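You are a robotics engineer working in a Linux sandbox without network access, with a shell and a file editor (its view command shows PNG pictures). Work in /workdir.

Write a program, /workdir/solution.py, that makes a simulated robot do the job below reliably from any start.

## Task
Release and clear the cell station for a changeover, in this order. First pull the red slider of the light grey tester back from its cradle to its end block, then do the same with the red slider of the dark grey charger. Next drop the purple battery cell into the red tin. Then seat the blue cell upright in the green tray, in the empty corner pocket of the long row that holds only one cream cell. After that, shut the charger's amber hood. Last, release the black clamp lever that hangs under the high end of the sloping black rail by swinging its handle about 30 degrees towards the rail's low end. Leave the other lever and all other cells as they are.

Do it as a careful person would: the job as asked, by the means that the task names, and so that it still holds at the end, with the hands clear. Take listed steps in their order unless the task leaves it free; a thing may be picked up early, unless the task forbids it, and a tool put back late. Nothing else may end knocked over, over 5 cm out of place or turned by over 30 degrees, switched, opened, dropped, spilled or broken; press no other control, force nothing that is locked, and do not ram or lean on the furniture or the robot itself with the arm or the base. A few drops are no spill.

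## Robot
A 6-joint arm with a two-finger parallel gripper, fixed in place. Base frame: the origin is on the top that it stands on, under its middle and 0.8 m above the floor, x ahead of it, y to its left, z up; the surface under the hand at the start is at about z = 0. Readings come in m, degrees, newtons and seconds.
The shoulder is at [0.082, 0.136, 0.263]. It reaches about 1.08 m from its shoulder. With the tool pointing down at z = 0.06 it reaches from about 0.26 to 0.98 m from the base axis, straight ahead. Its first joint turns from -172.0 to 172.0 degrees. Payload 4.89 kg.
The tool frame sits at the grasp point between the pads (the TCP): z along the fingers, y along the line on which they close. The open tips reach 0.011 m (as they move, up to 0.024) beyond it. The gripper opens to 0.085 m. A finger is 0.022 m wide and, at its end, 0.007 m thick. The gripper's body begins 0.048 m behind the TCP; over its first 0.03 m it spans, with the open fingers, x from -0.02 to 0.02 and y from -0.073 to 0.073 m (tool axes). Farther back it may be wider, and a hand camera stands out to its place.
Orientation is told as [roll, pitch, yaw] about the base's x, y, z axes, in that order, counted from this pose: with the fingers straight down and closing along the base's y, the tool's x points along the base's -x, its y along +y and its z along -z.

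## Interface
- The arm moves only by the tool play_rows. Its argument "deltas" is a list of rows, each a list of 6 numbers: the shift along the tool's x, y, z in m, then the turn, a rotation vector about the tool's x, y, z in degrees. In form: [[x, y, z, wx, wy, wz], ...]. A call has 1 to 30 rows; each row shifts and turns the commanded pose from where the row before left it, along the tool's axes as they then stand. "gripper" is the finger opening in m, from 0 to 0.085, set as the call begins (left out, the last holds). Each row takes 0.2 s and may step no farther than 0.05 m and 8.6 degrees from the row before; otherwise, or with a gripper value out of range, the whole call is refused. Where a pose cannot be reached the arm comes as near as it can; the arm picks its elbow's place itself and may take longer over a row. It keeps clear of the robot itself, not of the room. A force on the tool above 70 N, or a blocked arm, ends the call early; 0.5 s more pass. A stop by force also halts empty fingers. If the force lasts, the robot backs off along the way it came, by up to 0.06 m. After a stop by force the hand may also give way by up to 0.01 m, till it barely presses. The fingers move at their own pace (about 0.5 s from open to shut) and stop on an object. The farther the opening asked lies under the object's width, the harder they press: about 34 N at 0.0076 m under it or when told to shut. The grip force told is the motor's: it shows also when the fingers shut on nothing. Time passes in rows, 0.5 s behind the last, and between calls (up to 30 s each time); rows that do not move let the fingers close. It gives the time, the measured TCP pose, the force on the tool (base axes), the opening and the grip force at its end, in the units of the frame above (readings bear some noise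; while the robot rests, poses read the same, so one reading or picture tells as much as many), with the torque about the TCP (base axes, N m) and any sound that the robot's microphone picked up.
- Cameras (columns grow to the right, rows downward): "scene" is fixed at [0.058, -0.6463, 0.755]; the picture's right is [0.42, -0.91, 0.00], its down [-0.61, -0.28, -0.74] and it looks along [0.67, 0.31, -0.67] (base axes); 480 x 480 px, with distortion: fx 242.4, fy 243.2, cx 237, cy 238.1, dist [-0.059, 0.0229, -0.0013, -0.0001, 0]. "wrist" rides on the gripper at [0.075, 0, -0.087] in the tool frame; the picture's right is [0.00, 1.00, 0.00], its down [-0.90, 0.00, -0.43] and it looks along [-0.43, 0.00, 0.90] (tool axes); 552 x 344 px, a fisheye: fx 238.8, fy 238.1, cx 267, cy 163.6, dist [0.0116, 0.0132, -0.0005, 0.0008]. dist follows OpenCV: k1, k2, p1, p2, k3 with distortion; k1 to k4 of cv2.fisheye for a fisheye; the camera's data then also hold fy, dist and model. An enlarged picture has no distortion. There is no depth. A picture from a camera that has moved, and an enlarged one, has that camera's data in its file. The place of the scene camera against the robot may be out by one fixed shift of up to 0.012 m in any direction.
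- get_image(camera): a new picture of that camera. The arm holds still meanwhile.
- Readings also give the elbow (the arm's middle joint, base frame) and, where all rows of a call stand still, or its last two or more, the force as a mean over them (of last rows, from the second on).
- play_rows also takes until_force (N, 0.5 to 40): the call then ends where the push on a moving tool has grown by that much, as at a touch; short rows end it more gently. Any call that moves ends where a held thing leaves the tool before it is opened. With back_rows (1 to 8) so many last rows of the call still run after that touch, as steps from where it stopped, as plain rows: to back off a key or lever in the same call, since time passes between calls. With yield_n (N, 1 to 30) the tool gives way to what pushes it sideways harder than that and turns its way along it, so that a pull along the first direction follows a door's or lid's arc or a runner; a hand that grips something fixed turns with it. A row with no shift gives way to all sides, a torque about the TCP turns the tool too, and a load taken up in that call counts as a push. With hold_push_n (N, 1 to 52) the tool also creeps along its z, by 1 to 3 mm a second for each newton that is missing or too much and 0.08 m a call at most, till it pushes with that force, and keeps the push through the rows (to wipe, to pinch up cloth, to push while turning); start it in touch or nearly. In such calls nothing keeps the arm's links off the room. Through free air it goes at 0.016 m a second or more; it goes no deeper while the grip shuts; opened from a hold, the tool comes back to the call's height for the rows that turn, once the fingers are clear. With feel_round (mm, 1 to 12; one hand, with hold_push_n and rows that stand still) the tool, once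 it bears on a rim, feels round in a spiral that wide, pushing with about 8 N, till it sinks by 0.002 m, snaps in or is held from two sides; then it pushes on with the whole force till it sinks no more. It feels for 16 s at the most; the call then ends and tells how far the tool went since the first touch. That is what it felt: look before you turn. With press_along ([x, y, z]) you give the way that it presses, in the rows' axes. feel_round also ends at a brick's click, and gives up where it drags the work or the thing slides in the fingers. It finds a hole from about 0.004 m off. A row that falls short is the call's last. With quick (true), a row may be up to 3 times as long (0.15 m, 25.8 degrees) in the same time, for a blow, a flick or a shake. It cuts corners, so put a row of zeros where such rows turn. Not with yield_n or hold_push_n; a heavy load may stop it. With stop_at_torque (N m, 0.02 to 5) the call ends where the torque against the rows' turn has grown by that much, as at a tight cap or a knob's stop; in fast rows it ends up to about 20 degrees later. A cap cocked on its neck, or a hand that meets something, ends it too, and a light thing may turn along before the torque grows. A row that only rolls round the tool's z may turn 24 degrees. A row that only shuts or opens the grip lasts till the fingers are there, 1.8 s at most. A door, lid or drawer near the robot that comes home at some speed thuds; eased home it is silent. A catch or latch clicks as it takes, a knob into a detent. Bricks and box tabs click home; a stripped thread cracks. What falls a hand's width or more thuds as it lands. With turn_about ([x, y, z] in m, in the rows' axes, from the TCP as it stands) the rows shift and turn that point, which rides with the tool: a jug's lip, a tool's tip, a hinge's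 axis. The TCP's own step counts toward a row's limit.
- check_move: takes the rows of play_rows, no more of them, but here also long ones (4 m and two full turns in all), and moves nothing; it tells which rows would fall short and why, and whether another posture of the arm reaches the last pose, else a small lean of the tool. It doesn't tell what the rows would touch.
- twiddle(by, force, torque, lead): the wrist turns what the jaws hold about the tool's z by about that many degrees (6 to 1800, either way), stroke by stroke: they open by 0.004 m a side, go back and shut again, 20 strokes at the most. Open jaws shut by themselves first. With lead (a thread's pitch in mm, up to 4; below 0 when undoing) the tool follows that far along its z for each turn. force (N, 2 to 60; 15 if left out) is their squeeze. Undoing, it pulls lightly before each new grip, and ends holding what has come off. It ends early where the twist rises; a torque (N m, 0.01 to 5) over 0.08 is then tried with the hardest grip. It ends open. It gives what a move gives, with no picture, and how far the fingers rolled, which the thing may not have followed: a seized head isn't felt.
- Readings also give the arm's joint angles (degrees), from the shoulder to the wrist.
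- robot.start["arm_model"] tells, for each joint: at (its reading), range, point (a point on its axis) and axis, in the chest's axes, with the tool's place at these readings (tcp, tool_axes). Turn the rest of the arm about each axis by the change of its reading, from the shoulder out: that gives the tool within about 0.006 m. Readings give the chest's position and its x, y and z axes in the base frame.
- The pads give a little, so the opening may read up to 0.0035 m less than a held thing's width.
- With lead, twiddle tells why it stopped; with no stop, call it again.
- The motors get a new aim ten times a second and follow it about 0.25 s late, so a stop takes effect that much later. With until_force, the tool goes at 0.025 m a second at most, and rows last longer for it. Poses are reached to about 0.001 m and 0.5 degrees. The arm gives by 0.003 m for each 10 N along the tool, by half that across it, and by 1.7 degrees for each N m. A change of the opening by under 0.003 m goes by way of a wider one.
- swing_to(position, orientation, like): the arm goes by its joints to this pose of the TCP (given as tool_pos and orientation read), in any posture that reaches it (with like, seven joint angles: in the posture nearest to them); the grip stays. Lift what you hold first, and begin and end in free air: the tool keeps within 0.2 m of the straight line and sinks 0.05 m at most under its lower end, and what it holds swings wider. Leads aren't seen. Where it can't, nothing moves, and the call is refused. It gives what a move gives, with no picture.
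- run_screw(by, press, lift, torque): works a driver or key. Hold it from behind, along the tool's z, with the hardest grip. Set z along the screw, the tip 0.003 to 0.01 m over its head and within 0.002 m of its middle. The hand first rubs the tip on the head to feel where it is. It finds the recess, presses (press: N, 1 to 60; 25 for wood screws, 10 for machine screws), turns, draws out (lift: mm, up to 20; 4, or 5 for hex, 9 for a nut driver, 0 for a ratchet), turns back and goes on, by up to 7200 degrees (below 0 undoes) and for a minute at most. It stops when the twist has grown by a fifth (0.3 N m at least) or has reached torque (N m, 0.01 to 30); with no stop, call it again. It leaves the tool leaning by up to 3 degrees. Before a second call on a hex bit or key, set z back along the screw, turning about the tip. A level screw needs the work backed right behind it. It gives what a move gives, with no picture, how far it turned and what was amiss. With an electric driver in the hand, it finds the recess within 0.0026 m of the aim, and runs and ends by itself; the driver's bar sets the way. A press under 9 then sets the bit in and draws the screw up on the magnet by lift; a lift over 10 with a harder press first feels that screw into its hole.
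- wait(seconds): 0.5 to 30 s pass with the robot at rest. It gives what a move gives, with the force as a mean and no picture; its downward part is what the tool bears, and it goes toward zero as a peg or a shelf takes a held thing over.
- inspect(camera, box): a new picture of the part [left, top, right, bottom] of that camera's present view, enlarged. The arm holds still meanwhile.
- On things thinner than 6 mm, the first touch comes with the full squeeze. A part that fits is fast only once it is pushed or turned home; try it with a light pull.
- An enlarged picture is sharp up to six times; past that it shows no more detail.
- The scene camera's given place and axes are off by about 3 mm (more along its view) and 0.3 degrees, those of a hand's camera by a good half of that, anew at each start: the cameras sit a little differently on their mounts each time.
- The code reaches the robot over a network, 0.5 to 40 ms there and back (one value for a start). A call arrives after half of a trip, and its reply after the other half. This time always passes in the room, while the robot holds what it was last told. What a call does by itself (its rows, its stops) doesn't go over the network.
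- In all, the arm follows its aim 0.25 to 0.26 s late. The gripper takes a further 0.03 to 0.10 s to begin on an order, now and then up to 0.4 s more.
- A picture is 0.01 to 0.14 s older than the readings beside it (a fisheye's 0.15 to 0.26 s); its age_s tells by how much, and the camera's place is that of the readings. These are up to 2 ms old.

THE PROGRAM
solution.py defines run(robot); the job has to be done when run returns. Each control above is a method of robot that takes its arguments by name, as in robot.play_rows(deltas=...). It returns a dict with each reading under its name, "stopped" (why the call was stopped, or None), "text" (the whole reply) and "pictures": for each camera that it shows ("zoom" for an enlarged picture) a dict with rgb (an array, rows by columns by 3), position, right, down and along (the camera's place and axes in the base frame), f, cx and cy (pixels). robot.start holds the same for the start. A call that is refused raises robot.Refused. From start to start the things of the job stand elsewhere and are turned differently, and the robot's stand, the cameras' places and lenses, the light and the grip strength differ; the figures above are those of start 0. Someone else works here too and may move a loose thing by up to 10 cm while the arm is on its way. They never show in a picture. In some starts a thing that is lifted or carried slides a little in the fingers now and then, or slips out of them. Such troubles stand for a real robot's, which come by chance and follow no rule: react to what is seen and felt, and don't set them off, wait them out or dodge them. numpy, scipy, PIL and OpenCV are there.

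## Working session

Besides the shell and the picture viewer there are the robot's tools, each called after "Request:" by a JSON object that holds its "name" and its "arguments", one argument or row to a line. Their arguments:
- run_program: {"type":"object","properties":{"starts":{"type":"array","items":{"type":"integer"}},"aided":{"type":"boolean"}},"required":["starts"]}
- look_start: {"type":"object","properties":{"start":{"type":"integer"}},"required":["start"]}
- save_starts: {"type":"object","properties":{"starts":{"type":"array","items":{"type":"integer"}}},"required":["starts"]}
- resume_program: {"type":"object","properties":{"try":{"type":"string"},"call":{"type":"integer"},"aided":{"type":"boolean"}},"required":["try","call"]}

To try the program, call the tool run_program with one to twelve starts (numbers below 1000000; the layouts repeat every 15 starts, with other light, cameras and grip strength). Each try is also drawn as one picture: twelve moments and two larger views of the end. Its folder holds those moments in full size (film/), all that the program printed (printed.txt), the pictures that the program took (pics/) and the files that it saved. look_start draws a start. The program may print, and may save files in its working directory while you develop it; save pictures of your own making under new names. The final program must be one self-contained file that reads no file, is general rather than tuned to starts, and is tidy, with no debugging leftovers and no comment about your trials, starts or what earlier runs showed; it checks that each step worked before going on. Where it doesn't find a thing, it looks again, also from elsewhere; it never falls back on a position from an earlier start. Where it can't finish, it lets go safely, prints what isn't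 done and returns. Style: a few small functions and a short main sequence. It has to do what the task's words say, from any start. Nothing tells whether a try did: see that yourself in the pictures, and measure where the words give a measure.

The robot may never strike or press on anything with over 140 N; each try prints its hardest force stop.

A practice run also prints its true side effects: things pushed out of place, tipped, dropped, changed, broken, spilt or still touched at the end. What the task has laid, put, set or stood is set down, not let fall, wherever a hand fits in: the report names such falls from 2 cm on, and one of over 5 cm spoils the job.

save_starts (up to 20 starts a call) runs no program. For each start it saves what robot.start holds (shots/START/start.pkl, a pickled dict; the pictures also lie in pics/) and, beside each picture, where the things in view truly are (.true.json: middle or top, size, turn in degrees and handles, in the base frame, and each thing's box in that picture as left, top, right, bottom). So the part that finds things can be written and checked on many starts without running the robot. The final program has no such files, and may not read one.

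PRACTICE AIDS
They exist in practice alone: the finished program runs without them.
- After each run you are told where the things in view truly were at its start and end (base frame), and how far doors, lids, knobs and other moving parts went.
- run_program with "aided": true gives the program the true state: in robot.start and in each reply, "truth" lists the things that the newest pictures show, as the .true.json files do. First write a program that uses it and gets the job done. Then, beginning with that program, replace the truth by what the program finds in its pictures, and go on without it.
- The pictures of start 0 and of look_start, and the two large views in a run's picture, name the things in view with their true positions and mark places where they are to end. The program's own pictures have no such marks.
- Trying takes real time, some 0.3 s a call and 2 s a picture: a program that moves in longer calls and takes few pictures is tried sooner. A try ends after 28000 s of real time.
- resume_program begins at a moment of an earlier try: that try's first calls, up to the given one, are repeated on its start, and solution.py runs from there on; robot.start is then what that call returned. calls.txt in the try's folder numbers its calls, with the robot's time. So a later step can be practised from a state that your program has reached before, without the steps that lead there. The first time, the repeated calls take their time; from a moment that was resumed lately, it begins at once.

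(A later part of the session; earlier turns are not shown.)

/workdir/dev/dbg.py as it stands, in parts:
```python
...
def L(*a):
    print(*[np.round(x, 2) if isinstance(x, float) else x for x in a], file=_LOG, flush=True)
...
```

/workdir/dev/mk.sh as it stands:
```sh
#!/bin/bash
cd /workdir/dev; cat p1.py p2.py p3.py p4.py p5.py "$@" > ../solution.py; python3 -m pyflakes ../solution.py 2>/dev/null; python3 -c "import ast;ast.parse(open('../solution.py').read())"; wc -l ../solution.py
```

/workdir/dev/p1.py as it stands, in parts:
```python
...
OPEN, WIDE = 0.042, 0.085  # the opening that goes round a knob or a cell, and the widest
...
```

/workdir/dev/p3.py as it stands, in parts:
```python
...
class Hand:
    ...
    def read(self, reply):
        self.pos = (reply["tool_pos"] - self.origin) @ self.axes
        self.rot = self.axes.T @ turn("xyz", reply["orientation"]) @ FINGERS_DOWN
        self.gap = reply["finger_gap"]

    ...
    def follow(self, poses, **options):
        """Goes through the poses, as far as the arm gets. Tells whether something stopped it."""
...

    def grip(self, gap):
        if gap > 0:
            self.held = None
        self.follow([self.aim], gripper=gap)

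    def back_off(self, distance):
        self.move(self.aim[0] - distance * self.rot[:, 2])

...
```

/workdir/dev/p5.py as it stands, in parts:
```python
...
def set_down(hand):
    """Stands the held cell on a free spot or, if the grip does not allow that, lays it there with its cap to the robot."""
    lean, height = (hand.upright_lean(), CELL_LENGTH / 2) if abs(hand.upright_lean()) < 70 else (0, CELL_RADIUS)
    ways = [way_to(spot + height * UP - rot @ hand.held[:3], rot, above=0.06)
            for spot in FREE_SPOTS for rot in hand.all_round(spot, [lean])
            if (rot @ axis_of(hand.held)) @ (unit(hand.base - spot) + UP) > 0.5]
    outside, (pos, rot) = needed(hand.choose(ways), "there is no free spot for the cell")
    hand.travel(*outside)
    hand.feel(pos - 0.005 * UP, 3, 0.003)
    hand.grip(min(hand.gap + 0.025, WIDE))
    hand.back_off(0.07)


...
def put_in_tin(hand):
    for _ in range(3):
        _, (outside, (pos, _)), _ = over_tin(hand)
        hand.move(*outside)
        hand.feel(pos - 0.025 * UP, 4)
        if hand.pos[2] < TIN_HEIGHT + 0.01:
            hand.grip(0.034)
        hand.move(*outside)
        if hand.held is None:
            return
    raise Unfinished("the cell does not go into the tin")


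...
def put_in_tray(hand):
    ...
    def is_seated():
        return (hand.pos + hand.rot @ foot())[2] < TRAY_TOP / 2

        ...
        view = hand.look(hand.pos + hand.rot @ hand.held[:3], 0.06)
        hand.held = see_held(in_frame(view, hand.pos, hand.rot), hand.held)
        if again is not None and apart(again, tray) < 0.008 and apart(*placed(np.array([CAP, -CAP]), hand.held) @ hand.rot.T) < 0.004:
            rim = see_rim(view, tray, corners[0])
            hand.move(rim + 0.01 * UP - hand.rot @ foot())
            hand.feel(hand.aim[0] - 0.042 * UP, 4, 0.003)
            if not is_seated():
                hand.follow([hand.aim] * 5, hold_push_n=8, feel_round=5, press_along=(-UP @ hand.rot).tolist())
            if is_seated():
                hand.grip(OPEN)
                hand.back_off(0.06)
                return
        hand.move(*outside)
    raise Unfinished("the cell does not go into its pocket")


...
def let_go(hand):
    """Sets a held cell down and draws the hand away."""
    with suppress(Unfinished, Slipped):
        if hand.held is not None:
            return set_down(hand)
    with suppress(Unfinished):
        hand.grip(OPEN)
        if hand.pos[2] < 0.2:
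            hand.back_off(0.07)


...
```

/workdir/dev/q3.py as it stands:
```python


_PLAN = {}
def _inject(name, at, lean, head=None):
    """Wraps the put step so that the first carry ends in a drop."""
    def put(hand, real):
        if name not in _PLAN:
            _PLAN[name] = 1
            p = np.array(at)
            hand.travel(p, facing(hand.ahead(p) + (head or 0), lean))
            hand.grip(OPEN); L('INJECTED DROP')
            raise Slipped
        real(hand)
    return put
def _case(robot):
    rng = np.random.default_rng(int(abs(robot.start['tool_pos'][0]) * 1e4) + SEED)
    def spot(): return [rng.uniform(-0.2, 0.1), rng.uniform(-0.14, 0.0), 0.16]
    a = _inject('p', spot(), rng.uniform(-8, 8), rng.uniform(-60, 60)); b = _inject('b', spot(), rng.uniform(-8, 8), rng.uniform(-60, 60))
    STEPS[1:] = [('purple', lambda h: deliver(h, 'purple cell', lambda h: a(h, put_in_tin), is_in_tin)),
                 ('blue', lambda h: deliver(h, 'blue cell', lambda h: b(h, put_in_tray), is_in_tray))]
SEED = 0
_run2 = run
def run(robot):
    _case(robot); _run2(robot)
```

Request:
{"name": "run_program", "arguments": {
  "starts": [4,6,7,8],
  "aided": true
}}

```text
start 4: the program ran to its end; ended at 140 s after 122 calls; force stops 0; side effects: flat cell on the floor; picture: runs/023_start4/film.png
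truly, at the start (base frame, m): red tester probe middle [0.607, -0.328, 0.056], slid to 0.013 (shut 0.0, open 0.013); red charger probe middle [0.316, -0.332, 0.056], slid to 0.013 (shut 0.0, open 0.013); purple returned cell middle [0.399, -0.47, 0.035], turned -152.0 degrees; red reject tin middle [0.361, -0.111, 0.048], turned 161.0 degrees; blue returned cell middle [0.45, -0.495, 0.035], turned 0.0 degrees; green finished tray pocket one top [0.721, -0.377, 0.003], turned 0.0 degrees; amber charger hood middle [0.277, -0.268, 0.093], turned to 80.0 degrees (shut 0.0, open 80.0); left black clamp lever middle [0.914, -0.05, 0.209], turned to -0.0 degrees (shut 0.0, open 32.0); green test button middle [0.628, -0.247, 0.045], slid to -0.0 (shut 0.0, open 0.003); black charge dial middle [0.378, -0.253, 0.049], turned to 0.0 degrees (shut 0.0, open 90.0); orange charge button middle [0.398, -0.33, 0.045], slid to -0.0 (shut 0.0, open 0.003); labelled cell middle [0.721, -0.263, 0.038], turned 63.0 degrees
truly, at the end (base frame, m): red tester probe middle [0.61, -0.328, 0.056], slid to 0.0105 (shut 0.0, open 0.013); red charger probe middle [0.316, -0.332, 0.056], slid to 0.013 (shut 0.0, open 0.013); purple returned cell middle [0.36, -0.108, 0.015], turned -135.0 degrees; red reject tin middle [0.361, -0.111, 0.048], turned 161.0 degrees; blue returned cell middle [0.76, -0.925, -0.789], turned 126.0 degrees; green finished tray pocket one top [0.721, -0.377, 0.003], turned 0.0 degrees; amber charger hood middle [0.277, -0.268, 0.093], turned to 80.0 degrees (shut 0.0, open 80.0); left black clamp lever middle [0.914, -0.05, 0.209], turned to -0.0 degrees (shut 0.0, open 32.0); charger contact pin middle [0.221, -0.332, 0.054], slid to -0.0 (shut 0.0, open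 0.004); orange charge button middle [0.398, -0.33, 0.045], slid to -0.0 (shut 0.0, open 0.003); black charge dial middle [0.378, -0.253, 0.049], turned to 0.0 degrees (shut 0.0, open 90.0)
truly, parts that move: red tester probe slides from 0 (shut) to 13 (open) mm: 13 at the start, 10.5 to 13 on the way, 10.5 at the end; red charger probe slides from 0 (shut) to 13 (open) mm: 13 at the start, 13 to 13 on the way, 13 at the end; amber charger hood turns from 0 (shut) to 80 (open) degrees: 80 at the start, 80 to 80 on the way, 80 at the end; left black clamp lever turns from 0 (shut) to 32 (open) degrees: -0 at the start, -0 to -0 on the way, -0 at the end; green test button slides from 0 (shut) to 3 (open) mm: -0 at the start, -0 to -0 on the way, -0 at the end; black charge dial turns from 0 (shut) to 90 (open) degrees: 0 at the start, 0 to 0 on the way, 0 at the end; orange charge button slides from 0 (shut) to 3 (open) mm: -0 at the start, -0 to -0 on the way, -0 at the end; top left drawer slides from 0 (shut) to 380 (open) mm: 0 at the start, 0 to 0 on the way, 0 at the end
The purple cell slipped out of the fingers.
The blue cell slipped out of the fingers.
Stopped: the blue cell is not to be seen within reach. Not done: blue.

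start 6: the program ran to its end; ended at 123 s after 122 calls; force stops 0; side effects: dead cell is still touched; picture: runs/023_start6/film.png
truly, at the start (base frame, m): red tester probe middle [0.268, -0.732, 0.056], slid to 0.013 (shut 0.0, open 0.013); red charger probe middle [0.06, -0.529, 0.056], slid to 0.013 (shut 0.0, open 0.013); purple returned cell middle [-0.026, -0.834, 0.035], turned -85.0 degrees; red reject tin middle [0.35, -0.405, 0.048], turned 125.0 degrees; blue returned cell middle [0.091, -0.687, 0.035], turned -45.0 degrees; green finished tray pocket one top [0.366, -0.795, 0.003], turned -45.0 degrees; amber charger hood middle [0.077, -0.456, 0.093], turned to 80.0 degrees (shut 0.0, open 80.0); left black clamp lever middle [0.682, -0.752, 0.209], turned to -0.0 degrees (shut 0.0, open 32.0); orange charge button middle [0.119, -0.585, 0.045], slid to -0.0 (shut 0.0, open 0.003); black charge dial middle [0.159, -0.517, 0.049], turned to 0.0 degrees (shut 0.0, open 90.0)
truly, at the end (base frame, m): red tester probe middle [0.268, -0.732, 0.056], slid to 0.013 (shut 0.0, open 0.013); red charger probe middle [0.06, -0.529, 0.056], slid to 0.013 (shut 0.0, open 0.013); purple returned cell middle [0.279, -0.922, 0.263], turned -70.0 degrees; red reject tin middle [0.35, -0.405, 0.048], turned 125.0 degrees; blue returned cell middle [0.046, -0.657, 0.011], turned -148.0 degrees; green finished tray pocket one top [0.366, -0.795, 0.003], turned -45.0 degrees; amber charger hood middle [0.077, -0.456, 0.093], turned to 80.0 degrees (shut 0.0, open 80.0); left black clamp lever middle [0.682, -0.752, 0.209], turned to -0.0 degrees (shut 0.0, open 32.0); new cell middle [0.46, -0.86, 0.038], turned -65.0 degrees; new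 cell middle [0.487, -0.887, 0.038], turned 139.0 degrees; labelled cell middle [0.446, -0.768, 0.038], turned -116.0 degrees; new cell middle [0.487, -0.833, 0.038], turned 174.0 degrees; green test button middle [0.34, -0.689, 0.045], slid to -0.0 (shut 0.0, open 0.003); green finished tray middle [0.42, -0.768, 0.013], turned -45.0 degrees; new cell middle [0.514, -0.913, 0.038], turned -54.0 degrees; new cell middle [0.514, -0.86, 0.038], turned 91.0 degrees
truly, parts that move: red tester probe slides from 0 (shut) to 13 (open) mm: 13 at the start, 13 to 13 on the way, 13 at the end; red charger probe slides from 0 (shut) to 13 (open) mm: 13 at the start, 13 to 13 on the way, 13 at the end; amber charger hood turns from 0 (shut) to 80 (open) degrees: 80 at the start, 80 to 80 on the way, 80 at the end; left black clamp lever turns from 0 (shut) to 32 (open) degrees: -0 at the start, -0 to -0 on the way, -0 at the end; orange charge button slides from 0 (shut) to 3 (open) mm: -0 at the start, -0 to -0 on the way, -0 at the end; black charge dial turns from 0 (shut) to 90 (open) degrees: 0 at the start, 0 to 0 on the way, 0 at the end; charger contact pin slides from 0 (shut) to 4 (open) mm: -0 at the start, -0 to -0 on the way, -0 at the end; tester contact pin slides from 0 (shut) to 4 (open) mm: -0 at the start, -0 to -0 on the way, -0 at the end
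The purple cell slipped out of the fingers.
Stopped: the purple cell is not to be seen within reach. Not done: purple; blue.

start 7: the program ran to its end; ended at 189 s after 201 calls; force stops 0; side effects: none; picture: runs/023_start7/film.png
truly, at the start (base frame, m): red tester probe middle [0.661, 0.197, 0.056], slid to 0.013 (shut 0.0, open 0.013); red charger probe middle [0.458, -0.011, 0.056], slid to 0.013 (shut 0.0, open 0.013); purple returned cell middle [0.753, 0.008, 0.035], turned -95.0 degrees; red reject tin middle [0.226, 0.274, 0.048], turned -128.0 degrees; blue returned cell middle [0.595, 0.041, 0.035], turned 45.0 degrees; green finished tray pocket one top [0.704, 0.316, 0.003], turned 45.0 degrees; amber charger hood middle [0.385, 0.006, 0.093], turned to 80.0 degrees (shut 0.0, open 80.0); left black clamp lever middle [0.681, 0.611, 0.209], turned to -0.0 degrees (shut 0.0, open 32.0); orange charge button middle [0.515, 0.048, 0.045], slid to -0.0 (shut 0.0, open 0.003); black charge dial middle [0.446, 0.088, 0.049], turned to 0.0 degrees (shut 0.0, open 90.0); green test button middle [0.619, 0.269, 0.045], slid to -0.0 (shut 0.0, open 0.003)
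truly, at the end (base frame, m): red tester probe middle [0.661, 0.197, 0.056], slid to 0.013 (shut 0.0, open 0.013); red charger probe middle [0.458, -0.011, 0.056], slid to 0.013 (shut 0.0, open 0.013); red reject tin middle [0.226, 0.275, 0.048], turned -128.0 degrees; blue returned cell middle [0.703, 0.315, 0.038], turned -25.0 degrees; green finished tray pocket one top [0.703, 0.315, 0.003], turned 45.0 degrees; amber charger hood middle [0.385, 0.006, 0.093], turned to 80.0 degrees (shut 0.0, open 80.0); left black clamp lever middle [0.681, 0.611, 0.209], turned to -0.0 degrees (shut 0.0, open 32.0); labelled cell middle [0.677, 0.396, 0.038], turned -27.0 degrees; new cell middle [0.741, 0.437, 0.038], turned -96.0 degrees; new cell middle [0.768, 0.41, 0.038], turned 25.0 degrees; labelled cell middle [0.65, 0.423, 0.038], turned -2.0 degrees; new cell middle [0.768, 0.464, 0.038], turned -179.0 degrees; labelled cell middle [0.623, 0.397, 0.038], turned 107.0 degrees; new cell middle [0.795, 0.437, 0.038], turned -131.0 degrees; green finished tray middle [0.676, 0.369, 0.013], turned 45.0 degrees; new cell middle [0.822, 0.464, 0.038], turned 36.0 degrees
truly, parts that move: red tester probe slides from 0 (shut) to 13 (open) mm: 13 at the start, 13 to 13 on the way, 13 at the end; red charger probe slides from 0 (shut) to 13 (open) mm: 13 at the start, 13 to 13 on the way, 13 at the end; amber charger hood turns from 0 (shut) to 80 (open) degrees: 80 at the start, 80 to 80 on the way, 80 at the end; left black clamp lever turns from 0 (shut) to 32 (open) degrees: -0 at the start, -0 to -0 on the way, -0 at the end; orange charge button slides from 0 (shut) to 3 (open) mm: -0 at the start, -0 to -0 on the way, -0 at the end; black charge dial turns from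 0 (shut) to 90 (open) degrees: 0 at the start, 0 to 0 on the way, 0 at the end; green test button slides from 0 (shut) to 3 (open) mm: -0 at the start, -0 to -0 on the way, -0 at the end; top left drawer slides from 0 (shut) to 380 (open) mm: 0 at the start, 0 to 0 on the way, 0 at the end
The purple cell slipped out of the fingers.
The blue cell slipped out of the fingers.
All steps are done.

start 8: the program ran to its end; ended at 273 s after 203 calls; force stops 0; side effects: none; picture: runs/023_start8/film.png
truly, at the start (base frame, m): red tester probe middle [0.707, -0.378, 0.056], slid to 0.013 (shut 0.0, open 0.013); red charger probe middle [0.416, -0.382, 0.056], slid to 0.013 (shut 0.0, open 0.013); purple returned cell middle [0.899, -0.514, 0.035], turned -178.0 degrees; red reject tin middle [0.558, -0.151, 0.048], turned -146.0 degrees; blue returned cell middle [0.55, -0.443, 0.035], turned 0.0 degrees; green finished tray pocket one top [0.821, -0.325, 0.003], turned 0.0 degrees; amber charger hood middle [0.377, -0.318, 0.093], turned to 80.0 degrees (shut 0.0, open 80.0); left black clamp lever middle [1.014, -0.1, 0.209], turned to -0.0 degrees (shut 0.0, open 32.0); labelled cell middle [0.821, -0.211, 0.038], turned 63.0 degrees; green test button middle [0.728, -0.297, 0.045], slid to -0.0 (shut 0.0, open 0.003); labelled cell middle [0.859, -0.211, 0.038], turned -46.0 degrees; black charge dial middle [0.478, -0.303, 0.049], turned to 0.0 degrees (shut 0.0, open 90.0); labelled cell middle [0.859, -0.249, 0.038], turned -71.0 degrees; green finished tray middle [0.84, -0.268, 0.013], turned 0.0 degrees
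truly, at the end (base frame, m): red tester probe middle [0.707, -0.378, 0.056], slid to 0.013 (shut 0.0, open 0.013); red charger probe middle [0.416, -0.382, 0.056], slid to 0.013 (shut 0.0, open 0.013); red reject tin middle [0.558, -0.15, 0.048], turned -146.0 degrees; blue returned cell middle [0.821, -0.324, 0.038], turned 159.0 degrees; green finished tray pocket one top [0.821, -0.325, 0.003], turned 0.0 degrees; amber charger hood middle [0.377, -0.318, 0.093], turned to 80.0 degrees (shut 0.0, open 80.0); labelled cell middle [0.859, -0.249, 0.038], turned -71.0 degrees; labelled cell middle [0.859, -0.211, 0.038], turned -46.0 degrees; labelled cell middle [0.821, -0.211, 0.038], turned 63.0 degrees; new cell middle [0.933, -0.266, 0.038], turned -141.0 degrees; new cell middle [0.933, -0.304, 0.038], turned -20.0 degrees; green finished tray middle [0.84, -0.268, 0.013], turned 0.0 degrees; green test button middle [0.728, -0.297, 0.045], slid to -0.0 (shut 0.0, open 0.003); new cell middle [0.971, -0.266, 0.038], turned 136.0 degrees; new cell middle [0.971, -0.304, 0.038], turned -176.0 degrees; new cell middle [1.009, -0.304, 0.038], turned -9.0 degrees
truly, parts that move: red tester probe slides from 0 (shut) to 13 (open) mm: 13 at the start, 13 to 13 on the way, 13 at the end; red charger probe slides from 0 (shut) to 13 (open) mm: 13 at the start, 13 to 13 on the way, 13 at the end; amber charger hood turns from 0 (shut) to 80 (open) degrees: 80 at the start, 80 to 80 on the way, 80 at the end; left black clamp lever turns from 0 (shut) to 32 (open) degrees: -0 at the start, -0 to -0 on the way, -0 at the end; green test button slides from 0 (shut) to 3 (open) mm: -0 at the start, -0 to -0 on the way, -0 at the end; black charge dial turns from 0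 (shut) to 90 (open) degrees: 0 at the start, 0 to 0 on the way, 0 at the end; orange charge button slides from 0 (shut) to 3 (open) mm: -0 at the start, -0 to -0 on the way, -0 at the end; charger contact pin slides from 0 (shut) to 4 (open) mm: -0 at the start, -0 to -0 on the way, -0 at the end
The purple cell slipped out of the fingers.
The blue cell slipped out of the fingers.
All steps are done.
```

```bash
cd /workdir/runs; sed -n '/INJECTED/,$p' 023_start6/log.txt | cut -c1-150 | sed -n 10,48p; echo; tac 023_start4/log.txt | sed '/INJECTED/q' | tac | grep -E "obs blue|heard" | cut -c1-150 | head -5; grep -B3 INJECTED 023_start4/log.txt | cut -c1-150 | tail -4
```

```text
 look 11 search scene
obs purple cell None misfit -1.0 truth [-120.5  -61.2   11. ]
 choose [-79.8 201.6 270. ] head -29 lean 0 room 160
  #50 t57 7  [-79.6 201.5 269.8] e [ 0.3 -0.1 -0.2] F [0.1 1.  0.1] g 0.04 j -74 0 
 look 12 search wrist
obs purple cell [-120.1  -64.4   10.5  318.6   90. ] misfit 0.62 err [ 0.3 -3.3 -0.5]
 choose [-107.   -76.    26.5] head -41 lean -30 room 6
  #53 t61 11  [-80.7 -98.5 175.1] e [0.1 0.7 0.1] F [-0.1  0.4  0.2] g 0.04 j -93 -6 
  #54 t63 6  [-80.3 -99.1  87.1] e [ 0.4  0.1 -0. ] F [-0.2  0.4 -0.4] g 0.04 j -93 -6 
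 look 13 close_in wrist
obs blue cell None misfit -1.0 truth [-210.2 -104.4   11. ]
obs purple cell [-121.3  -62.3   10.5  139.5   90. ] misfit 0.36 err [-0.9 -1.1 -0.5]
 choose None
 choose None
 choose [-118.1  -58.5   25.5] head -130 lean 0 room -4
  #57 t65 6  [-79.8 -99.  174.8] e [ 0.9  0.2 -0.2] F [-0.4 -0.7 -0.2] g 0.04 j -93 -6 
  #58 t70 19  [-118.5  -58.5  174.6] e [-0.4  0.  -0.4] F [ 0.4 -0.1 -0.7] g 0.04 j -94 81 
  #59 t71 5  [-117.8  -58.4  114.9] e [ 0.3  0.1 -0.6] F [-1.1 -0.2  0.9] g 0.04 j -94 81 
 look 14 close_in wrist
obs blue cell None misfit 6.6 truth [-210.2 -104.4   11. ]
obs purple cell [-121.1  -62.3   10.5  139.3   90. ] misfit 0.41 err [-0.7 -1.1 -0.5]
 choose None
 choose None
 choose [-117.9  -58.5   25.5] head -131 lean 0 room -4
  #62 t73 1 {'gripper': 0.085} [-117.8  -58.4  115.1] e [ 0.2  0.1 -0.2] F [ 1.1 -0.3 -0.7] g 0.08 j -94 82 
  #63 t74 4  [-117.8  -58.4  115.1] e [ 0.   0.  -0.4] F [-0.6 -0.4 -0.6] g 0.08 j -94 82 
  #64 t79 21 {'until_force': 4} [-118.3  -58.4   25.4] e [-0.4  0.  -0.1] F [ 0.7  0.  -0.3] g 0.08 j -94 82 
  #65 t80 1 {'gripper': 0} [-118.2  -58.6   25.8] e [-0.2 -0.2  0.3] F [-0.4  0.8  3.6] g 0.07 j -94 82 
  #66 t82 4  [-118.4  -58.4   55. ] e [-0.4  0.1 -0.5] F [-0.1  0.1 -0.3] g 0.07 j -94 82 
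picked [-4.6  0.  15.3 90.  90. ]
 choose [-175.7  290.2   85.2] head -25 lean 0 room 59
  #68 t84 6  [-118.4  -58.   174.5] e [-0.3  0.5 -0.5] F [-0.6 -0.1 -1.2] g 0.07 j -94 82 
  #69 t88 21  [-175.2  290.8  189.5] e [ 0.5  0.6 -0.7] F [ 0.4  0.  -1.1] g 0.07 j -70 0 
 look 15 close_in wrist
inhand [-4.6  0.  15.3 90.  90. ] truth [-3.7  0.3 15.5] 90
obs tin [-175.8  289.3    0.1    0.    -0. ] misfit 1.26 err [ -2.    0.5 -47.9]
 choose [-177.9  290.3   85.1] head -25 lean 0 room 59
  #72 t90 4  [-177.3  290.4  189.3] e [ 0.6  0.1 -0.8] F [-0.5  0.5  0.1] g 0.07 j -70 0 
  #73 t96 29 {'until_force': 4} [-177.3  290.5   71.6] e [ 0.6  0.3 11.5] F [0.2 0.1 1.7] g 0.07 j -70 0 stopped in row 27: touch

  #92 t119 4  [-20.1 -17.3 174.4] e [-0.3 -0.1 -0.6] F [0.3 0.5 0.9] g 0.04 j -46 -19  heard: thud, thud
obs blue cell None misfit -1.0 truth [ 152.2 -597.3 -789. ]
obs blue cell None misfit -1.0 truth [ 152.2 -597.3 -789. ]
obs blue cell None misfit -1.0 truth [ 152.2 -597.3 -789. ]
obs blue cell None misfit -1.0 truth [ 152.2 -597.3 -789. ]
  #87 t115 9  [-18.3 -17.7 174.8] e [ 1.9 -0.5 -0.2] F [ 0.  -0.4 -0.9] g 0.02 j -46 -19 
  #88 t116 4  [-19.5 -17.2 159.9] e [ 0.7  0.  -0.1] F [-0.2 -0.2 -1. ] g 0.02 j -46 -19 
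  #89 t117 1 {'gripper': 0.042} [-19.5 -17.3 160. ] e [ 0.5 -0.1  0. ] F [ 0.8 -0.4  0. ] g 0.04 j -46 -19  heard: thud
INJECTED DROP
```

```bash
cd /workdir/dev; cat > sub.py <<'E'
def sub(f,a,b):
    s=open(f).read(); assert s.count(a)==1,(f,a,s.count(a)); open(f,'w').write(s.replace(a,b))
E
python3 - <<'E'
from sub import sub
sub('p3.py','''    def grip(self, gap):
        if gap > 0:
            self.held = None
        self.follow([self.aim], gripper=gap)
''','''    def grip(self, gap):
        self.follow([self.aim], gripper=gap)

    def release(self, by=0.02):
        self.held = None
        self.grip(min(self.gap + by, WIDE))
''')
sub('p5.py','''    hand.grip(min(hand.gap + 0.025, WIDE))
''','''    hand.release()
''')
sub('p5.py','''            hand.grip(0.034)
''','''            hand.release(0.013)
''')
sub('p5.py','''            if is_seated():
                hand.grip(OPEN)
                hand.back_off(0.06)
                return
''','''            if is_seated():
                hand.release()
                return hand.back_off(0.06)
''')
sub('p5.py','''    with suppress(Unfinished):
        hand.grip(OPEN)
''','''    with suppress(Unfinished):
        hand.release()
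''')
sub('q3.py','hand.grip(OPEN); L(','hand.release(); L(')
E
./mk.sh dbg.py
```

```text
932 ../solution.py
```

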